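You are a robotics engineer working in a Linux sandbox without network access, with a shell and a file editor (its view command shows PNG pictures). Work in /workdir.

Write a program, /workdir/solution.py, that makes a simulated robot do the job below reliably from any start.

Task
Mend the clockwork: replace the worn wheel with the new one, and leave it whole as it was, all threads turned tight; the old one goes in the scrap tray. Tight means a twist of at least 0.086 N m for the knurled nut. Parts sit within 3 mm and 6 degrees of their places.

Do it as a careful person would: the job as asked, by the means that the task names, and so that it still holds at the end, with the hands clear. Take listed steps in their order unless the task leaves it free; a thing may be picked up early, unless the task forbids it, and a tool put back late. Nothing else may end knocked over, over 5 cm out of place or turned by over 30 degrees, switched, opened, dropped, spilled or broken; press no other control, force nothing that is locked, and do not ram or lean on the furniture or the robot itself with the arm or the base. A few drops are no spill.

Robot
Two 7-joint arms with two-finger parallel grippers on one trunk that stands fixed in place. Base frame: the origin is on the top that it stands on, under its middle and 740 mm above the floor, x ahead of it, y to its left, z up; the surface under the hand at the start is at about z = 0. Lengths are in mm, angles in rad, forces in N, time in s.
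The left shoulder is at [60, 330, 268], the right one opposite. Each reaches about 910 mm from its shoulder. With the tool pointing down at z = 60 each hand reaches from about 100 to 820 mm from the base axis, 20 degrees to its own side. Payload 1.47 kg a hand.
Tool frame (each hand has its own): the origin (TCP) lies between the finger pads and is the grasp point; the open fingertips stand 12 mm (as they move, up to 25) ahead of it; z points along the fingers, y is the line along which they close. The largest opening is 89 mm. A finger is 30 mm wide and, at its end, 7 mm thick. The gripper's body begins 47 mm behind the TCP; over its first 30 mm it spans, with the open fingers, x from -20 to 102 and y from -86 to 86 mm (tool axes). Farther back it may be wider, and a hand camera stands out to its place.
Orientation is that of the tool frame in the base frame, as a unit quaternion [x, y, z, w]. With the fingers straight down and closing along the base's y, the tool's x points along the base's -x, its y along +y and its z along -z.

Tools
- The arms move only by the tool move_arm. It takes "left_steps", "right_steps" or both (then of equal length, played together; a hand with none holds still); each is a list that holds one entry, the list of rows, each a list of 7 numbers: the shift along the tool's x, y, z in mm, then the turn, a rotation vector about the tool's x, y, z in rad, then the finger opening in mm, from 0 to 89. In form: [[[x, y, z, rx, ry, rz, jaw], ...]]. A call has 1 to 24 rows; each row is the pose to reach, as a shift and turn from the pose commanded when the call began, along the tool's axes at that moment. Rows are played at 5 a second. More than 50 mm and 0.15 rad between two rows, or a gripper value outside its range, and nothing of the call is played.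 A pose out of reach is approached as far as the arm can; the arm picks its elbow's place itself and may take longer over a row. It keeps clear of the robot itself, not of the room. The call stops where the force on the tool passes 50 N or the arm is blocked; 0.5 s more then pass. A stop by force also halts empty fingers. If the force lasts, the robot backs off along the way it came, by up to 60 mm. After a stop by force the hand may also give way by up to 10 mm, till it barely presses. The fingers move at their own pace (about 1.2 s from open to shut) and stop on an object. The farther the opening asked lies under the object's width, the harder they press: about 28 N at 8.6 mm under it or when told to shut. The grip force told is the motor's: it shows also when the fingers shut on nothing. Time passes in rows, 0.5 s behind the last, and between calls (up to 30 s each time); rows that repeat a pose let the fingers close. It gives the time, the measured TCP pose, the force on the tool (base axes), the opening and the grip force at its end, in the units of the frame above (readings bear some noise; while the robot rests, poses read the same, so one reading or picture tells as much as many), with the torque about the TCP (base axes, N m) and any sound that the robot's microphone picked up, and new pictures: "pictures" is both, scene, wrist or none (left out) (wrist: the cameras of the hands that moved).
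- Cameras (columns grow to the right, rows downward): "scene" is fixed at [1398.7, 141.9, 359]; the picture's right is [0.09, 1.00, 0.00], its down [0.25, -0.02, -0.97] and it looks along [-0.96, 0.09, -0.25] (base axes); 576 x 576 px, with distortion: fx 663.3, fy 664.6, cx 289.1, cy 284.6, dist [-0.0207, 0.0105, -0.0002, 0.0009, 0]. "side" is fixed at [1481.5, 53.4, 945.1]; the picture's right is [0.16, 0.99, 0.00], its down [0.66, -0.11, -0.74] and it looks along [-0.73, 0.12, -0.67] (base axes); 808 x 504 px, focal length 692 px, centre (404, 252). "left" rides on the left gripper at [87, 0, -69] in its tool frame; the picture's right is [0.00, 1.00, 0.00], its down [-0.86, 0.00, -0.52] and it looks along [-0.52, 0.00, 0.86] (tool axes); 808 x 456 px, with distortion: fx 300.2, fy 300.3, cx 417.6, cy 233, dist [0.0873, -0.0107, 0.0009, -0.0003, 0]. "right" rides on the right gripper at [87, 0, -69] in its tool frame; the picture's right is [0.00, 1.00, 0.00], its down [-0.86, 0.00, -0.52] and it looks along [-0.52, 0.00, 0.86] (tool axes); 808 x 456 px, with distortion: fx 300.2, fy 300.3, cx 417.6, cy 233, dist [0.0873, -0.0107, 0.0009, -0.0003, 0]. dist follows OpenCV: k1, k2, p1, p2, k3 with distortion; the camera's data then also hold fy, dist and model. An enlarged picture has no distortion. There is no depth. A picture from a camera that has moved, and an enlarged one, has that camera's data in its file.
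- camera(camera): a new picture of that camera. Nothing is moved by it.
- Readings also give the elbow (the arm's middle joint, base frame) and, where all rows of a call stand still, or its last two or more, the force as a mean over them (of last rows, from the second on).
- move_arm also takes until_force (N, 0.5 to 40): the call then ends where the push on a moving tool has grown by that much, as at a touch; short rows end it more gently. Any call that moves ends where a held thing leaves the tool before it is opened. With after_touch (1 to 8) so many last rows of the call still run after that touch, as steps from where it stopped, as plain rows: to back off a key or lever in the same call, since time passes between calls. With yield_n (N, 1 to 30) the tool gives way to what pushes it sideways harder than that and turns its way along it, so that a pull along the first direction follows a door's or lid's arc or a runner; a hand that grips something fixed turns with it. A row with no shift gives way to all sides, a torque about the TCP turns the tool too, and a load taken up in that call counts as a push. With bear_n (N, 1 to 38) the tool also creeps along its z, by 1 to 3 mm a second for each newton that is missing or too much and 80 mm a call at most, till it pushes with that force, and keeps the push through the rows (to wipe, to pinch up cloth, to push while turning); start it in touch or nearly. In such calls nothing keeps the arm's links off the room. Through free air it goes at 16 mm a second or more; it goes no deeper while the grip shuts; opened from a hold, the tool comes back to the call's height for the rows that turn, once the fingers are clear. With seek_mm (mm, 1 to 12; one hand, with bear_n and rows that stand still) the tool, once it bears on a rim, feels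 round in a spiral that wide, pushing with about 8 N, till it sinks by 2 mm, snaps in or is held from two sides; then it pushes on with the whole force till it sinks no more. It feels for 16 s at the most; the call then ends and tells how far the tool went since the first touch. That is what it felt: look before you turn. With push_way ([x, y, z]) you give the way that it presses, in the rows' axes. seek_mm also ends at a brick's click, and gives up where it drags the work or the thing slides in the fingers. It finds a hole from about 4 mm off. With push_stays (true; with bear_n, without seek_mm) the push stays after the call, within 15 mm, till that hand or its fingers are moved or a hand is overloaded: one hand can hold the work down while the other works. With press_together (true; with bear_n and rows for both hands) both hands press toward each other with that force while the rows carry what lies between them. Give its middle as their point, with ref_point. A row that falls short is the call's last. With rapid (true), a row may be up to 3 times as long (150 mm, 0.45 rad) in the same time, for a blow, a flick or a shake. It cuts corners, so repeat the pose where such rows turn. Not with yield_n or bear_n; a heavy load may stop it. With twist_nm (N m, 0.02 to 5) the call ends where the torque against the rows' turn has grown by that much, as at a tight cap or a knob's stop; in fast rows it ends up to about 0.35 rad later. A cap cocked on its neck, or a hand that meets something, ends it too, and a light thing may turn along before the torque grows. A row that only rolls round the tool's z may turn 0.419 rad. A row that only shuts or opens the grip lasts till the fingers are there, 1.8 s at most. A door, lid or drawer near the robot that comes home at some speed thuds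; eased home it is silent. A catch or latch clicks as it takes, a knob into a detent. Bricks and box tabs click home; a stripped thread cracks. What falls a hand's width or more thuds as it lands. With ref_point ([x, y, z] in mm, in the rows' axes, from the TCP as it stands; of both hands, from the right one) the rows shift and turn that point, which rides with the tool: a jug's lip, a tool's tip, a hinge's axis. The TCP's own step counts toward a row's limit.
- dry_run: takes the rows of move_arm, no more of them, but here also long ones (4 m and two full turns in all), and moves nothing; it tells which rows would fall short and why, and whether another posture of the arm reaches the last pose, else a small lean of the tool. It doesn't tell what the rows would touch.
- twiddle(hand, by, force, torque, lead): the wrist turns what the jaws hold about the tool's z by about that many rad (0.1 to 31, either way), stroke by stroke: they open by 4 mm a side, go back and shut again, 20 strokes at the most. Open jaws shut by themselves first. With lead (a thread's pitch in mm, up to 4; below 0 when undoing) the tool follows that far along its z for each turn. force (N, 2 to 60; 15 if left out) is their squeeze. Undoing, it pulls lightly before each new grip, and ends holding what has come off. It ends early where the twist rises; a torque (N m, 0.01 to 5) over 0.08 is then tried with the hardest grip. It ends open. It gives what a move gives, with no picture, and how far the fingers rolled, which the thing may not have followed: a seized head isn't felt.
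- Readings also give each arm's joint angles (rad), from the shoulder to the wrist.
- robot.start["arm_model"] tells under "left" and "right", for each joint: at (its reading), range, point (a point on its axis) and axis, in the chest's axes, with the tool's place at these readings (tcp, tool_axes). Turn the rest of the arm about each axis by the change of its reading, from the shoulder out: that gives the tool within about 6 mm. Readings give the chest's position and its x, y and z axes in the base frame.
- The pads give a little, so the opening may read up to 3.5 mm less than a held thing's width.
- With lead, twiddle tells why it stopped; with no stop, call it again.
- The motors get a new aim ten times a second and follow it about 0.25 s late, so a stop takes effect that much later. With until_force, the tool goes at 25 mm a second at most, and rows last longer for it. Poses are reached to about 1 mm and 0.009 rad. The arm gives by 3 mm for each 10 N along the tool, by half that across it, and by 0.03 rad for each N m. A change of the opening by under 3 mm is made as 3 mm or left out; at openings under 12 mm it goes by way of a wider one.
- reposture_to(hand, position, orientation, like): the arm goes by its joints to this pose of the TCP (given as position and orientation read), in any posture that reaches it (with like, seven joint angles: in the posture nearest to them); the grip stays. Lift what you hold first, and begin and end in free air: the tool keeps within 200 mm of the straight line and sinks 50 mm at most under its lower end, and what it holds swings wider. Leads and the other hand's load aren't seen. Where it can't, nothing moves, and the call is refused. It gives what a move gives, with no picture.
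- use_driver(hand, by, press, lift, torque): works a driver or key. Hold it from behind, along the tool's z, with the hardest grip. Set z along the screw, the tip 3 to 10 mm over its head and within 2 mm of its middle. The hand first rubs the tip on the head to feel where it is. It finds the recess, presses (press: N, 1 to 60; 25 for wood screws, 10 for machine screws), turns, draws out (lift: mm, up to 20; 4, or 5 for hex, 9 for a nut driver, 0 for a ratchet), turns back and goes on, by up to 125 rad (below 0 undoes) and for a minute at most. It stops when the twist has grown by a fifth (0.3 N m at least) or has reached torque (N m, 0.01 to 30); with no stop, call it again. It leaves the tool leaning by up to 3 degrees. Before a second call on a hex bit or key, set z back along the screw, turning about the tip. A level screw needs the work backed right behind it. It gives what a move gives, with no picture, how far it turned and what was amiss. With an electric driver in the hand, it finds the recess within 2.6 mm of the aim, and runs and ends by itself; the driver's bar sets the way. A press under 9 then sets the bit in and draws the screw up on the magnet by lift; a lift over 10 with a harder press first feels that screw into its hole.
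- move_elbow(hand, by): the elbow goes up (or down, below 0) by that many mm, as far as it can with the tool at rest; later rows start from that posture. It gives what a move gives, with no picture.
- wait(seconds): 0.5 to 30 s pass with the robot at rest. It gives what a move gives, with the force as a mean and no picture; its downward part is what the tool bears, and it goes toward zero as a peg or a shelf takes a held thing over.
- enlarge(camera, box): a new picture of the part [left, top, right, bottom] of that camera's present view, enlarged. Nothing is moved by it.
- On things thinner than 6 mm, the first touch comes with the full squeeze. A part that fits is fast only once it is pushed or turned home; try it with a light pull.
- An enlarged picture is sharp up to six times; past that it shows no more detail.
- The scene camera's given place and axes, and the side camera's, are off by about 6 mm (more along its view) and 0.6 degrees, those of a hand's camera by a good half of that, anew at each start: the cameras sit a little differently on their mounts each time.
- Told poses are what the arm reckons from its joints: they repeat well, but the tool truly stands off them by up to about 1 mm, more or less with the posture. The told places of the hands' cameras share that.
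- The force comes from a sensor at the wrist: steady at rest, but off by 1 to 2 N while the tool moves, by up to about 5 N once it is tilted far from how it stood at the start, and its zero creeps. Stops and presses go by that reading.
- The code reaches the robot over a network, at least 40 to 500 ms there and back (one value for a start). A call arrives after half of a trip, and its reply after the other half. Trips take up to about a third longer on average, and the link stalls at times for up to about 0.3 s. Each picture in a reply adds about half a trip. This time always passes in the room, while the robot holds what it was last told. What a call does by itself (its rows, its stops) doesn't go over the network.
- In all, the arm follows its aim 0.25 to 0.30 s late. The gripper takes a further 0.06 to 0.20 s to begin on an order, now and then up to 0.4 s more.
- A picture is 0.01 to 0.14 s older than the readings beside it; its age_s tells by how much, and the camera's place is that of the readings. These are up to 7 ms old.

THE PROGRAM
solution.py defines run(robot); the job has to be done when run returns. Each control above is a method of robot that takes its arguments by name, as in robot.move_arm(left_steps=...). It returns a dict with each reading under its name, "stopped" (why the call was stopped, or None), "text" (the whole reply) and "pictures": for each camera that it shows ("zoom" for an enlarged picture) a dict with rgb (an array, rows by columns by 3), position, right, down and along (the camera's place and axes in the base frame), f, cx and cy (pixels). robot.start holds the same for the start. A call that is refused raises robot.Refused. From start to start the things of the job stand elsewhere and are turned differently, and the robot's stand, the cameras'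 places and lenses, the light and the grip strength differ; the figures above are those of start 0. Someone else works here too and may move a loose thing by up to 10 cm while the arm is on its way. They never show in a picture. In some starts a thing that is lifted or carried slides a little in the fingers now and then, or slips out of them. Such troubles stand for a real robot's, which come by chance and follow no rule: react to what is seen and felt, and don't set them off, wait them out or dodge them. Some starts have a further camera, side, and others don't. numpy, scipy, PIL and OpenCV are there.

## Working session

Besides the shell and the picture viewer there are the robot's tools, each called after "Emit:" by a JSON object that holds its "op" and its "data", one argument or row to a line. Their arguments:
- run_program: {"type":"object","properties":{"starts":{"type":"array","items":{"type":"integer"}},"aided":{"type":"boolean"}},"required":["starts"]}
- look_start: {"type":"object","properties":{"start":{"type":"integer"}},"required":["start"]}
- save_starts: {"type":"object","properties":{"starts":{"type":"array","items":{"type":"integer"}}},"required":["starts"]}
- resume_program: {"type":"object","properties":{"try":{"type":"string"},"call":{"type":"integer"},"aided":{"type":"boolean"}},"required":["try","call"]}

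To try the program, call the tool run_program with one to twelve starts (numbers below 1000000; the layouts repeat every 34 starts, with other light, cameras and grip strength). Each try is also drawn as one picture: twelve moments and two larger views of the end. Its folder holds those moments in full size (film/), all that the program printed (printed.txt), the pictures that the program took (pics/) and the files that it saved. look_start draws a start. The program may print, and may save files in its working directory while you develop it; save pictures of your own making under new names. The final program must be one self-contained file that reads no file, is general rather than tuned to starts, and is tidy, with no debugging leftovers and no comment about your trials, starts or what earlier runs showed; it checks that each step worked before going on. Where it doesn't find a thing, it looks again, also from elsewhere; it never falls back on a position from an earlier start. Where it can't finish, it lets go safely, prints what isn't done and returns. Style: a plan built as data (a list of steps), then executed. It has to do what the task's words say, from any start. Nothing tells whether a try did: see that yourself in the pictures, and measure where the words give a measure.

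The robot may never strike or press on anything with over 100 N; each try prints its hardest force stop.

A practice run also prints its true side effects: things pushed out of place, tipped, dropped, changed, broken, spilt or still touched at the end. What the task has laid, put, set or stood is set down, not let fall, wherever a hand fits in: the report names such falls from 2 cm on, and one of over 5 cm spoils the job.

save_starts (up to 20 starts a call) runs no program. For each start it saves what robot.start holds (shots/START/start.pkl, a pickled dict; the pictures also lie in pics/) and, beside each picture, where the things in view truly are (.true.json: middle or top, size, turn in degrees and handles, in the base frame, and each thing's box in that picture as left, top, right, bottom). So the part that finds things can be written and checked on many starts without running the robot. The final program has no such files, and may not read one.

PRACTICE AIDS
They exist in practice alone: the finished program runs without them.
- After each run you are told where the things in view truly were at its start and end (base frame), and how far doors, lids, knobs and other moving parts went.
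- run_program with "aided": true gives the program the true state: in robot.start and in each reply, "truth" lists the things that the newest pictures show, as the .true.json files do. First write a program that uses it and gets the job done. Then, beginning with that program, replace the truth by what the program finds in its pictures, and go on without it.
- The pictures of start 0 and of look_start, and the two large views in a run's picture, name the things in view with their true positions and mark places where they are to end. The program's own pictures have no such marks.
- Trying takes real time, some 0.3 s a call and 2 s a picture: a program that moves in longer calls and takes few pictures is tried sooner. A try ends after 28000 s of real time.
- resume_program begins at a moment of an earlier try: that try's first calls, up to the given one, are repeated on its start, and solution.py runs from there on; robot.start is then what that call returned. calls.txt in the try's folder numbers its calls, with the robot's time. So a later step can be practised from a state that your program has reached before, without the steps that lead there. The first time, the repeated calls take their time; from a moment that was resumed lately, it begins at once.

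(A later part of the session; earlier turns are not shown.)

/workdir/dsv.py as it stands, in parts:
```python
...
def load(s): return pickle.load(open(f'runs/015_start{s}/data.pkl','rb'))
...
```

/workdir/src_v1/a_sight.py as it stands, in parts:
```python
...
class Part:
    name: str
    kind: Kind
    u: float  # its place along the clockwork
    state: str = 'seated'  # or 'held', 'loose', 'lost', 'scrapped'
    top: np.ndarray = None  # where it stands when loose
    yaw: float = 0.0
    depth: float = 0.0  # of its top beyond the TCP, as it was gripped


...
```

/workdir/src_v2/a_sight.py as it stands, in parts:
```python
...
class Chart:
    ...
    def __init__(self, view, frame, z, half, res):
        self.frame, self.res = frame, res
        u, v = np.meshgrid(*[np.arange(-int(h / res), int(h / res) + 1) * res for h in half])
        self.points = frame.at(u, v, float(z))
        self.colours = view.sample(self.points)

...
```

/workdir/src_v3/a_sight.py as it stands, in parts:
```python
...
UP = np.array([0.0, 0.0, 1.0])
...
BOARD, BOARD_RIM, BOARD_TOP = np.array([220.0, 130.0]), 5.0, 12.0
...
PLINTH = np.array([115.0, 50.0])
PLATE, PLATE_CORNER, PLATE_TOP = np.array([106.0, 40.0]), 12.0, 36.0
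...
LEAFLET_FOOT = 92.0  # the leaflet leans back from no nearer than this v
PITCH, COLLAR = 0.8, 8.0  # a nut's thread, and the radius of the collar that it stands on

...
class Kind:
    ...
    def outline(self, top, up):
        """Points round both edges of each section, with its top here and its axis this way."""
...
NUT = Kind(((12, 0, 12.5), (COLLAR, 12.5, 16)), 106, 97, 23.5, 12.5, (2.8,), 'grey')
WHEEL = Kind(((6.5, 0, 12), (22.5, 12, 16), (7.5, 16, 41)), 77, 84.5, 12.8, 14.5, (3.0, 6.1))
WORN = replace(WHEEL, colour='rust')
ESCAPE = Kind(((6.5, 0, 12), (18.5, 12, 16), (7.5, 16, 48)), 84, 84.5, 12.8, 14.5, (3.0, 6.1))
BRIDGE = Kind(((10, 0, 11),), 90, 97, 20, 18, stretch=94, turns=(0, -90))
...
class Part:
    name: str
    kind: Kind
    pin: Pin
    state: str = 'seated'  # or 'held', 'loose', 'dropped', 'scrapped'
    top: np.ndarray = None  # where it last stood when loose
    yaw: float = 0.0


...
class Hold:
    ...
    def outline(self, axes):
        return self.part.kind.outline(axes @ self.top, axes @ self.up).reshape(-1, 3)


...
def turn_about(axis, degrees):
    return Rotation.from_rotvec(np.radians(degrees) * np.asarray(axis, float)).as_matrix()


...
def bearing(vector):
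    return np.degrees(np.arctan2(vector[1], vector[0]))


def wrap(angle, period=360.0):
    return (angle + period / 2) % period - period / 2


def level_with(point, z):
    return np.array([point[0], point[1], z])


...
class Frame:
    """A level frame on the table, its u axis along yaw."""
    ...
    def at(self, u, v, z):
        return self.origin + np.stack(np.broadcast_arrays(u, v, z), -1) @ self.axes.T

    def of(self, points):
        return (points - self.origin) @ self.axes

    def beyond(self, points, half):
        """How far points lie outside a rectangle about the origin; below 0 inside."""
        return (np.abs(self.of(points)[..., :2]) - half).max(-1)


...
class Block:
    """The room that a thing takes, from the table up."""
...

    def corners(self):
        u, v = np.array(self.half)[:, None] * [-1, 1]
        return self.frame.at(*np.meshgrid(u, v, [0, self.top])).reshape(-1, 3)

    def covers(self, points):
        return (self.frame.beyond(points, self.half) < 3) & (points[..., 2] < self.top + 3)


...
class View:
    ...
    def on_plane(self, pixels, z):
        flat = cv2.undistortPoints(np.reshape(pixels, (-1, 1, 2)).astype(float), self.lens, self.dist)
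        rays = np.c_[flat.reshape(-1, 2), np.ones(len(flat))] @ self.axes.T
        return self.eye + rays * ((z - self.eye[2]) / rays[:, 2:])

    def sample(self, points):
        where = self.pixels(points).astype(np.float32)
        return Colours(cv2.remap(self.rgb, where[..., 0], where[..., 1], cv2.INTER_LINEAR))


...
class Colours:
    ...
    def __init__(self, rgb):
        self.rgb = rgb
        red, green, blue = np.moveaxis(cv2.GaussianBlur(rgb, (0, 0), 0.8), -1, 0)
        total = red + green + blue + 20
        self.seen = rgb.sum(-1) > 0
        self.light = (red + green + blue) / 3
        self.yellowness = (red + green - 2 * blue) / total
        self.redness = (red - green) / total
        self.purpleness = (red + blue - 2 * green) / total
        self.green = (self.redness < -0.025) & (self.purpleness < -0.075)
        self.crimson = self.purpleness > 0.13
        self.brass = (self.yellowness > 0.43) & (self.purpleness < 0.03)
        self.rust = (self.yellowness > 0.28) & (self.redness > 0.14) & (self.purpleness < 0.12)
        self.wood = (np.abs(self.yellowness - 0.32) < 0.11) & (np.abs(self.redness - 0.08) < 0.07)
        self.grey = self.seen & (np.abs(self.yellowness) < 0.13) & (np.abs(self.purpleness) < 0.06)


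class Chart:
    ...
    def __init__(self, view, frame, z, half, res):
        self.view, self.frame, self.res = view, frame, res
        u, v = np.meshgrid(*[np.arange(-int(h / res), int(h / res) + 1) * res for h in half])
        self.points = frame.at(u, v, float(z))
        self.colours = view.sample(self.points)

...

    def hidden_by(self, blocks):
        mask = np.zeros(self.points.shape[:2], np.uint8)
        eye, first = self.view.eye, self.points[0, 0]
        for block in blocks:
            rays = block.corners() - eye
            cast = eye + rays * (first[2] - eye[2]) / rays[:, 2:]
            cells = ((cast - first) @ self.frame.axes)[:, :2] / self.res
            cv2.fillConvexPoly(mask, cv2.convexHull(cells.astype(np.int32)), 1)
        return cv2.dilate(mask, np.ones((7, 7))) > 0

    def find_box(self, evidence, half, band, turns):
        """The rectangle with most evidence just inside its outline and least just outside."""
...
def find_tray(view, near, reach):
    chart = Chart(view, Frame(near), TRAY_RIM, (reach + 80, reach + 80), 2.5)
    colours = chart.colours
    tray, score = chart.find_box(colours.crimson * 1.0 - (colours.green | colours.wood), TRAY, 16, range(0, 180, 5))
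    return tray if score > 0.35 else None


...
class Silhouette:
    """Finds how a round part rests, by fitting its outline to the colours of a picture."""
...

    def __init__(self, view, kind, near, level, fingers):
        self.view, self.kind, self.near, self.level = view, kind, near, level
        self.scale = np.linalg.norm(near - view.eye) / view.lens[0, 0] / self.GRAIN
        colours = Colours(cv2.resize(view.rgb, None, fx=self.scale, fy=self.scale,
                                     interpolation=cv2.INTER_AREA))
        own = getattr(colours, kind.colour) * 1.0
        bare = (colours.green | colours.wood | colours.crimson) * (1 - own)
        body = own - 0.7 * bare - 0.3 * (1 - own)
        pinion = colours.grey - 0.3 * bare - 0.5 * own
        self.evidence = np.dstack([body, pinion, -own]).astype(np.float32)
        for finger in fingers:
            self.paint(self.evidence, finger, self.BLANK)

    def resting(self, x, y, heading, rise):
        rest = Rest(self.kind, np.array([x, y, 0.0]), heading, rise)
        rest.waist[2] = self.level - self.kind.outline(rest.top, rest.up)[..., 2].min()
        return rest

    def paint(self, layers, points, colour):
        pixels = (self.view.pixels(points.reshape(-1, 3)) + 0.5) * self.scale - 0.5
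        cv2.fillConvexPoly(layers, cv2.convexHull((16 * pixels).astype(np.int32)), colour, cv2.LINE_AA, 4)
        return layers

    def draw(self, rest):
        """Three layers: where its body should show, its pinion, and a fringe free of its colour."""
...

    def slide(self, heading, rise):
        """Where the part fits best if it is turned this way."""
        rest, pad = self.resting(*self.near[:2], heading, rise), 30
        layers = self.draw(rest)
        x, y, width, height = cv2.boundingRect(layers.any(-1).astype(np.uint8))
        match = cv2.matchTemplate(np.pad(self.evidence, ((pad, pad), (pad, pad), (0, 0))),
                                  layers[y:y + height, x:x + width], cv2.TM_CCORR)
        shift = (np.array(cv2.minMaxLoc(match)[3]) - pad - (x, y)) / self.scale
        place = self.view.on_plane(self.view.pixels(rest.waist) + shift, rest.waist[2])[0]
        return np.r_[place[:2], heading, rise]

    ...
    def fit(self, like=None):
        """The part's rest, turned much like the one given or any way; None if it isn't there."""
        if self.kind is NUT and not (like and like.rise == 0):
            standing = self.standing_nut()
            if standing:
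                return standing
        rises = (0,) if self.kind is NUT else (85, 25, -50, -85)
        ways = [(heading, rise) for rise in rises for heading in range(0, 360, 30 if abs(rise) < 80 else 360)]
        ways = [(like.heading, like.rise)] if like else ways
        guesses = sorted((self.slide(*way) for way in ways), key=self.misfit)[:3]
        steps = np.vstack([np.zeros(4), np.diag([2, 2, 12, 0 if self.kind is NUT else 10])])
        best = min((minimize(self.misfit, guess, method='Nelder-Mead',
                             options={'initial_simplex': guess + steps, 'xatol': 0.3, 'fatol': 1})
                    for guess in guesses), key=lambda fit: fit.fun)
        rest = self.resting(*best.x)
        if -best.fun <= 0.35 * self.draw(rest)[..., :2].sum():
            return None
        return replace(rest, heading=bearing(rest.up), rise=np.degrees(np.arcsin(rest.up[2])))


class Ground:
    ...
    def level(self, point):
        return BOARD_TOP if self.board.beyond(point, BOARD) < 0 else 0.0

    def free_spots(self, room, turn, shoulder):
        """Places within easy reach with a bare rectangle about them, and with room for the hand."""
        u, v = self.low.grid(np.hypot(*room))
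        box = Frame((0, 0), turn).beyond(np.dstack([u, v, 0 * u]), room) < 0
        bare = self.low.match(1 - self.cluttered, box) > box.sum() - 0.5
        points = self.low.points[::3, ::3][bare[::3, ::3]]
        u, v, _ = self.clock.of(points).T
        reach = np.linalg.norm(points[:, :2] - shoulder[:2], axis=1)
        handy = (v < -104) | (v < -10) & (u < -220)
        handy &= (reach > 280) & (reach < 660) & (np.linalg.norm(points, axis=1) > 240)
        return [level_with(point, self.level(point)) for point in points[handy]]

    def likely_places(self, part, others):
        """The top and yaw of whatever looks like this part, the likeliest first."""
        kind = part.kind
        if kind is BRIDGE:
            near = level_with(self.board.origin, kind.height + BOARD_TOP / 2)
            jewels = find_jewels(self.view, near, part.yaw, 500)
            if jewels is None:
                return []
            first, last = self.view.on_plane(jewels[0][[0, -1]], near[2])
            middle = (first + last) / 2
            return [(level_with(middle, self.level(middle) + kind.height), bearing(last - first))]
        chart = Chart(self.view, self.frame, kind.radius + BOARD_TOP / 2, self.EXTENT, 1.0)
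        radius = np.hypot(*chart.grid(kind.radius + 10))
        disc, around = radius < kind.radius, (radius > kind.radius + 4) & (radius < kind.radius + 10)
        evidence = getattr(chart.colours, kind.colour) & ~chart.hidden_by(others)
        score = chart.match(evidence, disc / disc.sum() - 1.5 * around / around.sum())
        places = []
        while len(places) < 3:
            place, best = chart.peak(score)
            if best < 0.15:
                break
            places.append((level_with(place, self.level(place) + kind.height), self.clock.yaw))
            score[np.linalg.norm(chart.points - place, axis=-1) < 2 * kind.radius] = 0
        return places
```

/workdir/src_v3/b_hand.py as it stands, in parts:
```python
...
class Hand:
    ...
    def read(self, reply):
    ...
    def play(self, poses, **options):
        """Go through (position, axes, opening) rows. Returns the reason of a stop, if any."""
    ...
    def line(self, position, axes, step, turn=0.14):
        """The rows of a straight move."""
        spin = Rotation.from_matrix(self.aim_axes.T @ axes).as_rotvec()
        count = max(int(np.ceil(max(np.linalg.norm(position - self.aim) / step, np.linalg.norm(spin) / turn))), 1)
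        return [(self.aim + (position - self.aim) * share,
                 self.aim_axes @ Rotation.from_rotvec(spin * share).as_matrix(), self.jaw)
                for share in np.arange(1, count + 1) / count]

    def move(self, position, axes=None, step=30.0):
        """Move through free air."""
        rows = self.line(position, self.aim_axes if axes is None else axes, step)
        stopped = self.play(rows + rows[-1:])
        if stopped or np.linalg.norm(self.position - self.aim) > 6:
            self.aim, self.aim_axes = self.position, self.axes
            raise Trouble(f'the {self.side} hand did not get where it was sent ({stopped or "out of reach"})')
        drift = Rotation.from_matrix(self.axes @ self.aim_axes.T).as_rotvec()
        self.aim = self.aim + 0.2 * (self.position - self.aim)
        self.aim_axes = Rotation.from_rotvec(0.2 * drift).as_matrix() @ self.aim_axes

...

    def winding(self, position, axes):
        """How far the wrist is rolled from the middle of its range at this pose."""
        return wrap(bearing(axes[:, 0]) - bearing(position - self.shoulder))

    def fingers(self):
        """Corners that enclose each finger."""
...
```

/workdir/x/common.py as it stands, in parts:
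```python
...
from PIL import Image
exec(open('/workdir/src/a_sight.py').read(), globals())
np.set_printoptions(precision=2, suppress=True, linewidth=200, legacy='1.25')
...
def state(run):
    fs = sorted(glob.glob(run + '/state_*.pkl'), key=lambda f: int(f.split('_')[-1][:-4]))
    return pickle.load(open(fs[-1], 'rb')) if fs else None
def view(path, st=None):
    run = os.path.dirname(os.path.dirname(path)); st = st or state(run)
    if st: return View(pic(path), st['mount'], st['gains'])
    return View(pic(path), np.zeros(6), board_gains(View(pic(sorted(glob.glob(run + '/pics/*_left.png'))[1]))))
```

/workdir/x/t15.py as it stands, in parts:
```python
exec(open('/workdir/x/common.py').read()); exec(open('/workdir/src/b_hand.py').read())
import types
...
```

View /workdir/v/a.png

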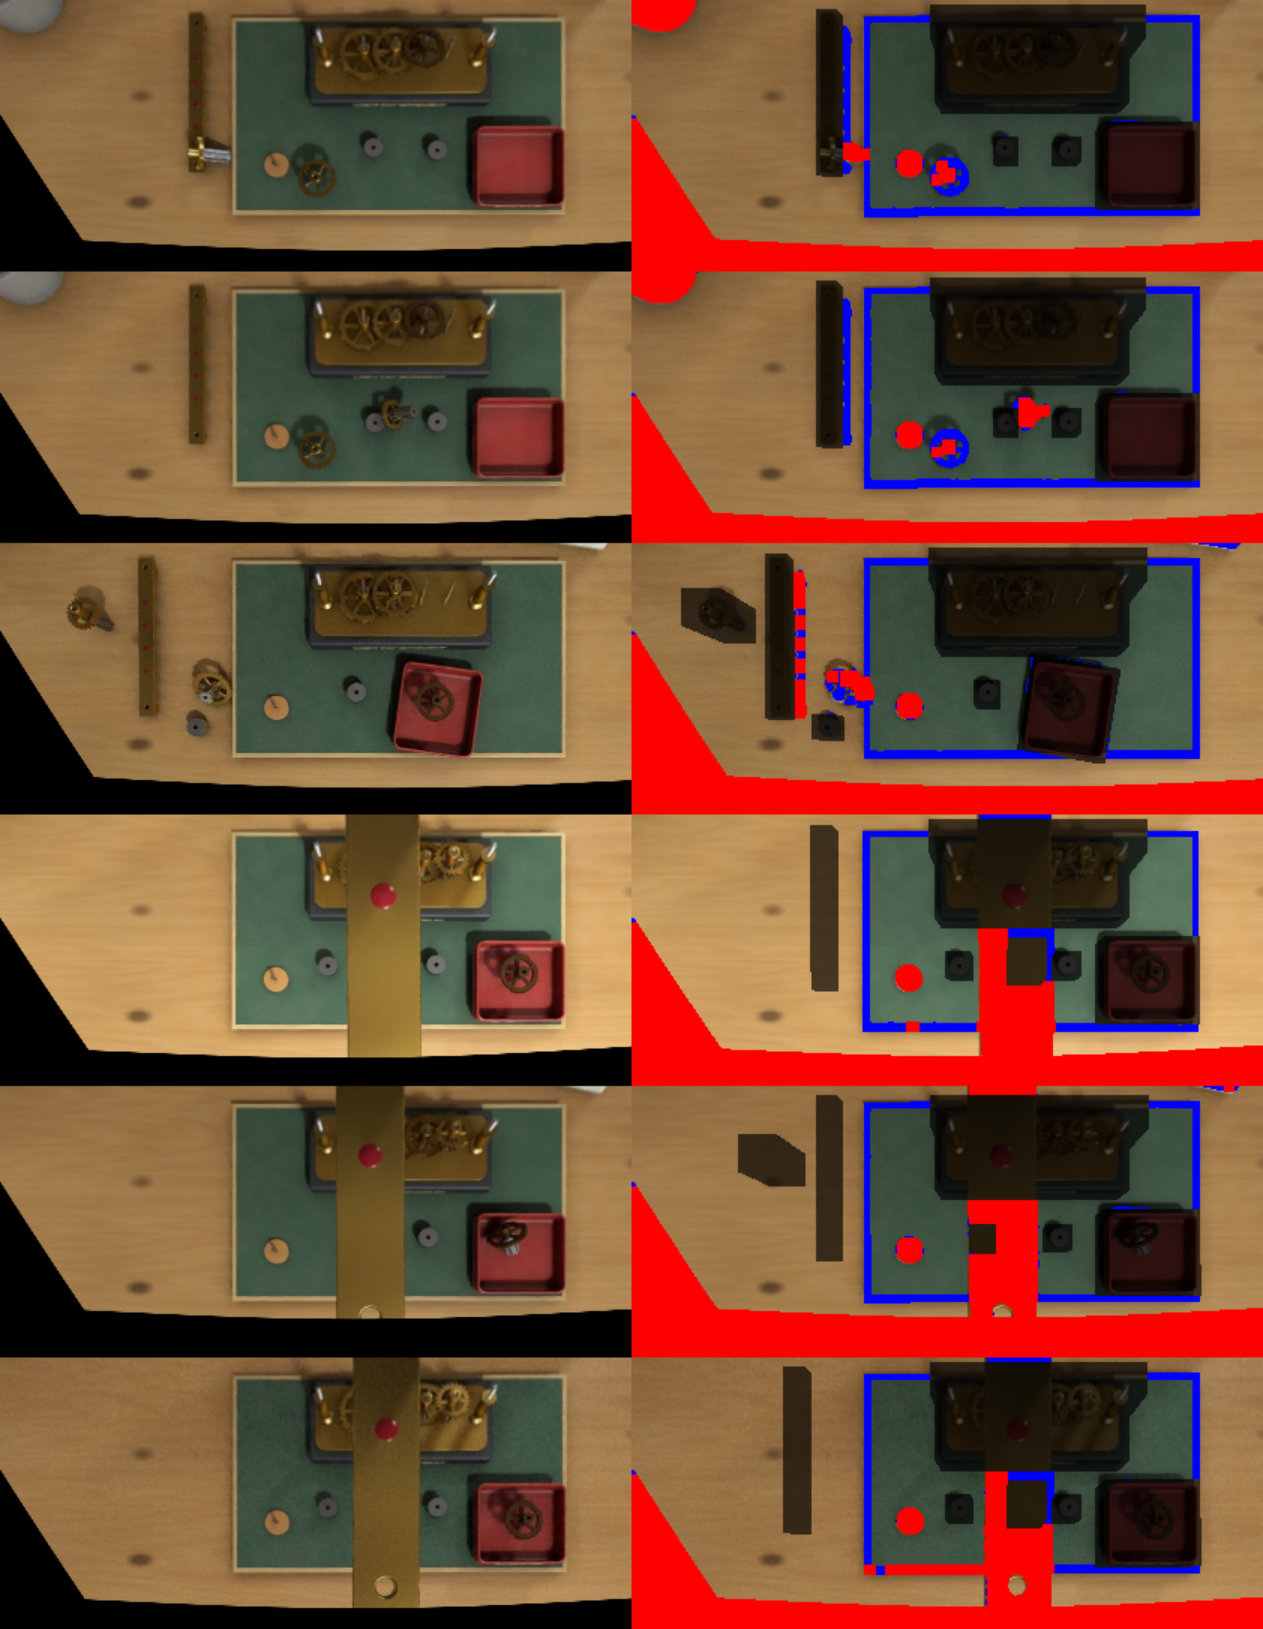

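```bash
cd /workdir && cat > x/patch1.py <<'EOF'
def sub(path, pairs):
    s = open(path).read()
    for a, b in pairs:
        assert s.count(a) == 1, (path, s.count(a), a)
        s = s.replace(a, b)
    open(path, 'w').write(s)

sub('/workdir/src/a_sight.py', [
("PITCH, COLLAR =", "TALLEST = 62.0  # no loose thing stands higher\nPITCH, COLLAR ="),
("or 'held', 'loose', 'dropped', 'scrapped'", "or 'held', 'loose', 'lost', 'scrapped'"),
("""        return self.part.kind.outline(axes @ self.top, axes @ self.up).reshape(-1, 3)
""", """        \"\"\"Points round the part, from the TCP, with the tool turned this way.\"\"\"
        kind = self.part.kind
        along = np.linspace(-kind.stretch, kind.stretch, int(kind.stretch / 10) + 1)[:, None] * axes[:, 0]
        return (kind.outline(axes @ self.top, axes @ self.up)[..., None, :] + along).reshape(-1, 3)
"""),
("""    def corners(self):
        u, v = np.array(self.half)[:, None] * [-1, 1]
        return self.frame.at(*np.meshgrid(u, v, [0, self.top])).reshape(-1, 3)

    def covers(self, points):
        return (self.frame.beyond(points, self.half) < 3) & (points[..., 2] < self.top + 3)
""", """    def under(self, points, margin):
        return self.frame.beyond(points, self.half) < margin

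    def covers(self, points):
        return self.under(points, 3) & (points[..., 2] < self.top + 3)

    def in_line(self, eye, points):
        \"\"\"Which of the lines from the eye through these points meet the block.\"\"\"
        start, corner = self.frame.of(eye), np.r_[self.half, self.top] + 3
        rays = self.frame.of(points) - start + 1e-9
        near, far = np.sort([(corner * side - start) / rays for side in ((-1, -1, 0), 1)], axis=0)
        return np.maximum(near.max(-1), 0) < far.min(-1)
"""),
("""    def sample(self, points):
""", """    def taken_by(self, blocks, points):
        \"\"\"At which of these points the picture may show one of the blocks instead.\"\"\"
        return np.any([block.in_line(self.eye, points) for block in blocks], axis=0)

    def sample(self, points):
"""),
("""        self.wood = (np.abs(self.yellowness - 0.32) < 0.11) & (np.abs(self.redness - 0.08) < 0.07)
""", """        self.glare = green > 225
        self.wood = (np.abs(self.yellowness - 0.32) < 0.11) & (np.abs(self.redness - 0.08) < 0.07)
"""),
("""    def hidden_by(self, blocks):
        mask = np.zeros(self.points.shape[:2], np.uint8)
        eye, first = self.view.eye, self.points[0, 0]
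        for block in blocks:
            rays = block.corners() - eye
            cast = eye + rays * (first[2] - eye[2]) / rays[:, 2:]
            cells = ((cast - first) @ self.frame.axes)[:, :2] / self.res
            cv2.fillConvexPoly(mask, cv2.convexHull(cells.astype(np.int32)), 1)
        return cv2.dilate(mask, np.ones((7, 7))) > 0

""", ""),
("        self.view, self.frame, self.res = view, frame, res\n", "        self.frame, self.res = frame, res\n"),
("def __init__(self, view, kind, near, level, fingers):", "def __init__(self, view, kind, near, level, fingers, others):"),
("""        own = getattr(colours, kind.colour) * 1.0
        bare = (colours.green | colours.wood | colours.crimson) * (1 - own)
        body = own - 0.7 * bare - 0.3 * (1 - own)
        pinion = colours.grey - 0.3 * bare - 0.5 * own
        self.evidence = np.dstack([body, pinion, -own]).astype(np.float32)
        for finger in fingers:
            self.paint(self.evidence, finger, self.BLANK)
""", """        own = getattr(colours, kind.colour) * 1.0
        bare = (colours.green | colours.wood | colours.crimson) * (1 - own)
        body = own - 0.7 * bare - 0.3 * (1 - own)
        pinion = colours.grey - 0.3 * bare - 0.5 * own
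        self.evidence = np.dstack([body, pinion, -own]).astype(np.float32)
        self.evidence[colours.glare] = 1, 1, -1
        pixels = np.dstack(np.indices(own.shape)[::-1]) / self.scale
        self.evidence[view.taken_by(others, view.on_plane(pixels, level)).reshape(own.shape)] = 0
        for finger in fingers:
            self.paint(self.evidence, finger, self.BLANK)
"""),
("""    def slide(self, heading, rise):
        \"\"\"Where the part fits best if it is turned this way.\"\"\"
        rest, pad = self.resting(*self.near[:2], heading, rise), 30
""", """    def slide(self, heading, rise, reach):
        \"\"\"Where the part fits best if it is turned this way.\"\"\"
        rest, pad = self.resting(*self.near[:2], heading, rise), int(reach / self.GRAIN)
"""),
("""        match = cv2.matchTemplate(np.pad(self.evidence, ((pad, pad), (pad, pad), (0, 0))),
                                  layers[y:y + height, x:x + width], cv2.TM_CCORR)
        shift = (np.array(cv2.minMaxLoc(match)[3]) - pad - (x, y)) / self.scale
""", """        padded = np.pad(self.evidence, ((pad, pad), (pad, pad), (0, 0)))
        match = cv2.matchTemplate(padded[y:y + height + 2 * pad, x:x + width + 2 * pad],
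                                  layers[y:y + height, x:x + width], cv2.TM_CCORR)
        shift = (np.array(cv2.minMaxLoc(match)[3]) - pad) / self.scale
"""),
("""        ways = [(like.heading, like.rise)] if like else ways
        guesses = sorted((self.slide(*way) for way in ways), key=self.misfit)[:3]
""", """        ways, reach = ([(like.heading, like.rise)], 20) if like else (ways, 35)
        guesses = sorted((self.slide(*way, reach) for way in ways), key=self.misfit)[:3]
"""),
("""        if -best.fun <= 0.35 * self.draw(rest)[..., :2].sum():
""", """        weight = np.where(self.evidence.any(-1), 1, 0.3)
        if -best.fun <= 0.35 * (self.draw(rest)[..., :2].sum(-1) * weight).sum():
"""),
("""        handy = (v < -104) | (v < -10) & (u < -220)
        handy &= (reach > 280) & (reach < 660) & (np.linalg.norm(points, axis=1) > 240)
        return [level_with(point, self.level(point)) for point in points[handy]]
""", """        handy = (v > -155) & (v < 0) & ((v < -130) | (np.abs(u) > 155))
        handy &= (reach > 280) & (reach < 660) & (np.linalg.norm(points, axis=1) > 240)
        return [level_with(point, self.level(point)) for point in points[handy]]

    def strays(self, known):
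        \"\"\"The room taken by whatever stands about besides the known things.\"\"\"
        unknown = self.cluttered * ~self.view.taken_by(known, self.low.points)
        thick = (cv2.blur(unknown * 1.0, (15, 15)) > 0.6).astype(np.uint8)
        contours = cv2.findContours(thick, cv2.RETR_EXTERNAL, cv2.CHAIN_APPROX_SIMPLE)[0]
        patches = [self.low.points[contour[:, 0, 1], contour[:, 0, 0], :2] for contour in contours]
        boxes = [cv2.minAreaRect(patch.astype(np.float32)) for patch in patches]
        return [Block(Frame(centre, turn), np.array(size) / 2 + 12, TALLEST)
                for centre, size, turn in boxes if max(size) < 250]
"""),
("""    def free_spots(self, room, turn, shoulder):
        \"\"\"Places within easy reach with a bare rectangle about them, and with room for the hand.\"\"\"
""", """    def free_spots(self, room, turn, shoulder):
        \"\"\"Handy places with a bare rectangle about them, off the table's edge and the clockwork's front.\"\"\"
"""),
("""        evidence = getattr(chart.colours, kind.colour) & ~chart.hidden_by(others)
""", """        colours = chart.colours
        evidence = np.maximum(getattr(colours, kind.colour) | colours.glare, 0.5 * colours.grey)
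        evidence[self.view.taken_by(others, chart.points)] = 0
"""),
])

sub('/workdir/src/b_hand.py', [
("""    def move(self, position, axes=None, step=30.0):
        \"\"\"Move through free air.\"\"\"
        rows = self.line(position, self.aim_axes if axes is None else axes, step)
        stopped = self.play(rows + rows[-1:])
""", """    def sweep(self, corners, axes, step):
        \"\"\"The rows of a move along a chain of points, turning the way that does not wind up the wrist.\"\"\"
        run = np.r_[0, np.cumsum(np.linalg.norm(np.diff(corners, axis=0), axis=1))]
        before, after = bearing(corners[0] - self.shoulder), bearing(corners[-1] - self.shoulder)
        turn = wrap(bearing(axes[:, 0]) - after) - wrap(bearing(self.aim_axes[:, 0]) - before)
        turn += wrap(after - before)
        tilt = Rotation.from_matrix((turn_about(UP, turn) @ self.aim_axes).T @ axes)
        count = int(max(run[-1] / step, (np.radians(abs(turn)) + tilt.magnitude()) / 0.125)) + 1
        return [(np.array([np.interp(share * run[-1], run, line) for line in np.transpose(corners)]),
                 turn_about(UP, share * turn) @ self.aim_axes
                 @ Rotation.from_rotvec(share * tilt.as_rotvec()).as_matrix(), self.jaw)
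                for share in np.linspace(0, 1, count + 1)]

    def move(self, position, axes=None, step=30.0):
        self.follow(self.line(position, self.aim_axes if axes is None else axes, step))

    def follow(self, rows):
        \"\"\"Move through free air.\"\"\"
        stopped = self.play(rows + rows[-1:])
"""),
("""    def winding(self, position, axes):
        \"\"\"How far the wrist is rolled from the middle of its range at this pose.\"\"\"
        return wrap(bearing(axes[:, 0]) - bearing(position - self.shoulder))

""", ""),
])
EOF
python3 x/patch1.py && cat > x/t19.py <<'EOF'
exec(open('/workdir/x/common.py').read())
K = {'near nut': NUT, 'far nut': NUT, 'bridge': BRIDGE, 'escape wheel': ESCAPE, 'worn wheel': WORN, 'new wheel': WHEEL}
tiles = []
for path, name, logged in pickle.load(open('/workdir/x/restset.pkl', 'rb')):
    run = os.path.dirname(os.path.dirname(path))
    if '029_' not in run: continue
    st = state(run); v = view(path, st); clock = Frame(*st['clock']); board = Frame(*st['board'])
    blocks = [Block(clock, PLINTH, PLATE_TOP), Block(clock, (75, 28), 85), Block(clock, (104, 12), 97)]
    blocks += [Block(Frame(q[3], q[4]), K[k].half, q[3][2]) for k, q in st['parts'].items() if q[2] == 'loose' and k != name]
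    near = v.on_plane([404, 228], 30)[0]; level = 12. if board.beyond(near, BOARD) < 0 else 0.
    near = v.on_plane([404, 228], level + 22)[0]
    t = time.time(); s = Silhouette(v, K[name], near, level, [], blocks); r = s.fit()
    print(path[14:], name, logged, '->', r and (clock.of(r.waist), round(wrap(r.heading - clock.yaw)), round(r.rise)), round(time.time() - t, 1))
    im = np.clip(v.rgb, 0, 255).astype(np.uint8)
    im[cv2.resize((~s.evidence.any(-1)).astype(np.uint8), im.shape[1::-1]) > 0] //= 2
    if r:
        for ring in v.pixels(r.kind.outline(r.top, r.up)).reshape(-1, 24, 2): cv2.polylines(im, [ring.astype(np.int32)], True, (0, 255, 255), 2)
    tiles.append(cv2.resize(im, None, fx=0.33, fy=0.33, interpolation=cv2.INTER_AREA))
while len(tiles) % 6: tiles.append(0 * tiles[0])
Image.fromarray(np.vstack([np.hstack(tiles[i:i + 6]) for i in range(0, len(tiles), 6)])).save('/workdir/v/a.png')
EOF
python3 x/t19.py
```

```text
029_start210/pics/212_zoom.png escape wheel  (([  -3.93, -104.09,   46.72]), 86, 82) -> (array([  -3.72, -103.86,   46.56]), 132, 84) 0.7
029_start211/pics/214_zoom.png escape wheel  (([  -8.93, -100.25,   27.01]), -180, -42) -> (array([  -9.48, -100.33,   27.23]), 180, -41) 0.7
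029_start211/pics/217_zoom.png escape wheel  (([ -8.76, -46.99,  30.59]), -180, -7) -> None 0.5
029_start211/pics/234_zoom.png escape wheel  (([  -8.92, -100.64,   27.16]), -179, -42) -> (array([  -8.95, -100.29,   27.04]), 180, -42) 0.7
029_start211/pics/237_zoom.png escape wheel  (([ -9.3 , -99.92,  26.91]), -185, -43) -> (array([ -9.81, -99.52,  27.19]), 176, -41) 0.6
029_start211/pics/240_zoom.png escape wheel  (([  -7.35, -100.3 ,   26.91]), -186, -50) -> (array([  11.85, -142.59,   44.3 ]), -6, 56) 0.6
029_start211/pics/256_zoom.png escape wheel  (([-342.79, -137.62,   18.2 ]), -182, 16) -> (array([-342.91, -136.89,   18.17]), 178, 17) 0.8
029_start211/pics/259_zoom.png escape wheel  (([-343.67, -137.05,   18.05]), -180, 18) -> (array([-343.6 , -136.56,   18.04]), 179, 19) 0.6
029_start211/pics/262_zoom.png escape wheel  (([-342.71, -137.14,   18.08]), -180, 18) -> (array([-342.36, -136.61,   18.03]), 178, 19) 0.6
029_start211/pics/276_zoom.png escape wheel  (([-349.1 , -139.09,   34.24]), -224, 88) -> (array([-349.24, -138.53,   34.21]), 144, 88) 0.7
029_start211/pics/302_zoom.png escape wheel  (([-283.08, -154.85,   18.04]), -2, 18) -> (array([-283.13, -154.92,   18.12]), -2, 17) 0.7
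029_start211/pics/305_zoom.png escape wheel  (([-283.43, -155.4 ,   19.87]), -3, 22) -> (array([-283.48, -155.19,   20.17]), -3, 23) 0.7
029_start211/pics/308_zoom.png escape wheel  (([-284.13, -155.41,   19.81]), -3, 22) -> (array([-283.93, -154.93,   20.1 ]), -3, 23) 0.6
029_start211/pics/323_zoom.png escape wheel  (([-378.84, -108.97,   18.26]), -181, 15) -> (array([-378.43, -108.41,   18.1 ]), 179, 18) 0.8
029_start211/pics/326_zoom.png escape wheel  (([-378.83, -108.75,   18.37]), -180, 20) -> (array([-378.8 , -108.36,   18.24]), 179, 19) 0.5
029_start211/pics/329_zoom.png escape wheel  (([-378.05, -108.43,   18.02]), -183, 19) -> (array([-378.11, -108.04,   18.05]), 179, 18) 0.6
029_start212/pics/259_zoom.png new wheel  (([-215.11, -113.73,   27.86]), -100, 81) -> (array([-215.26, -118.38,   39.25]), 129, 88) 0.7
029_start218/pics/102_zoom.png near nut  (([ -91.43, -107.92,   21.75]), -45, 90) -> (array([ -91.3 , -107.72,   21.75]), -45, 90) 0.1
029_start218/pics/240_zoom.png escape wheel  (([-280.47,    2.26,   18.23]), -198, 17) -> (array([-280.38,    1.95,   18.24]), 163, 17) 0.8
029_start218/pics/243_zoom.png escape wheel  (([-281.07,    2.28,   18.26]), -196, 16) -> (array([-280.89,    2.23,   18.22]), 162, 17) 0.5
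029_start218/pics/247_zoom.png escape wheel  (([-280.58,    1.92,   18.23]), -199, 17) -> (array([-280.95,    2.08,   18.34]), 162, 15) 0.5
029_start218/pics/262_zoom.png escape wheel  (([-402.76,  -77.67,   34.24]), -223, 88) -> (array([-402.7 ,  -77.76,   34.1 ]), 144, 89) 0.7
029_start218/pics/319_zoom.png new wheel  (([-335.71,  -10.5 ,   21.21]), -18, 24) -> (array([-253.49,  -63.53,   17.72]), 119, -43) 0.7
029_start218/pics/322_zoom.png new wheel  None -> None 0.4
029_start218/pics/333_zoom.png new wheel  None -> (array([-242.31, -103.11,   18.29]), 107, -41) 0.7
029_start218/pics/337_zoom.png new wheel  None -> (array([-242.59, -102.7 ,   16.66]), 110, -47) 0.6
029_start218/pics/341_zoom.png new wheel  None -> (array([-242.25, -102.23,   16.53]), 108, -48) 0.7
029_start218/pics/348_zoom.png new wheel  None -> (array([-242.6, -103.3,   18.3]), 107, -41) 0.7
029_start218/pics/352_zoom.png new wheel  None -> (array([-242.34, -103.31,   17.91]), 113, -42) 0.7
029_start218/pics/356_zoom.png new wheel  None -> (array([-242.47, -101.97,   15.91]), 109, -50) 0.6
029_start218/pics/362_zoom.png new wheel  None -> (array([-242.45, -102.88,   18.16]), 108, -41) 0.8
029_start218/pics/366_zoom.png new wheel  None -> (array([-242.51, -102.51,   17.17]), 110, -45) 0.7
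029_start218/pics/371_zoom.png new wheel  None -> (array([-242.43, -103.25,   18.72]), 106, -39) 0.6
029_start218/pics/377_zoom.png new wheel  None -> (array([-242.53, -103.3 ,   18.26]), 108, -41) 0.6
029_start218/pics/381_zoom.png new wheel  None -> (array([-242.23, -103.24,   17.66]), 112, -43) 0.7
029_start218/pics/385_zoom.png new wheel  None -> (array([-242.14, -102.82,   18.29]), 109, -41) 0.7
```

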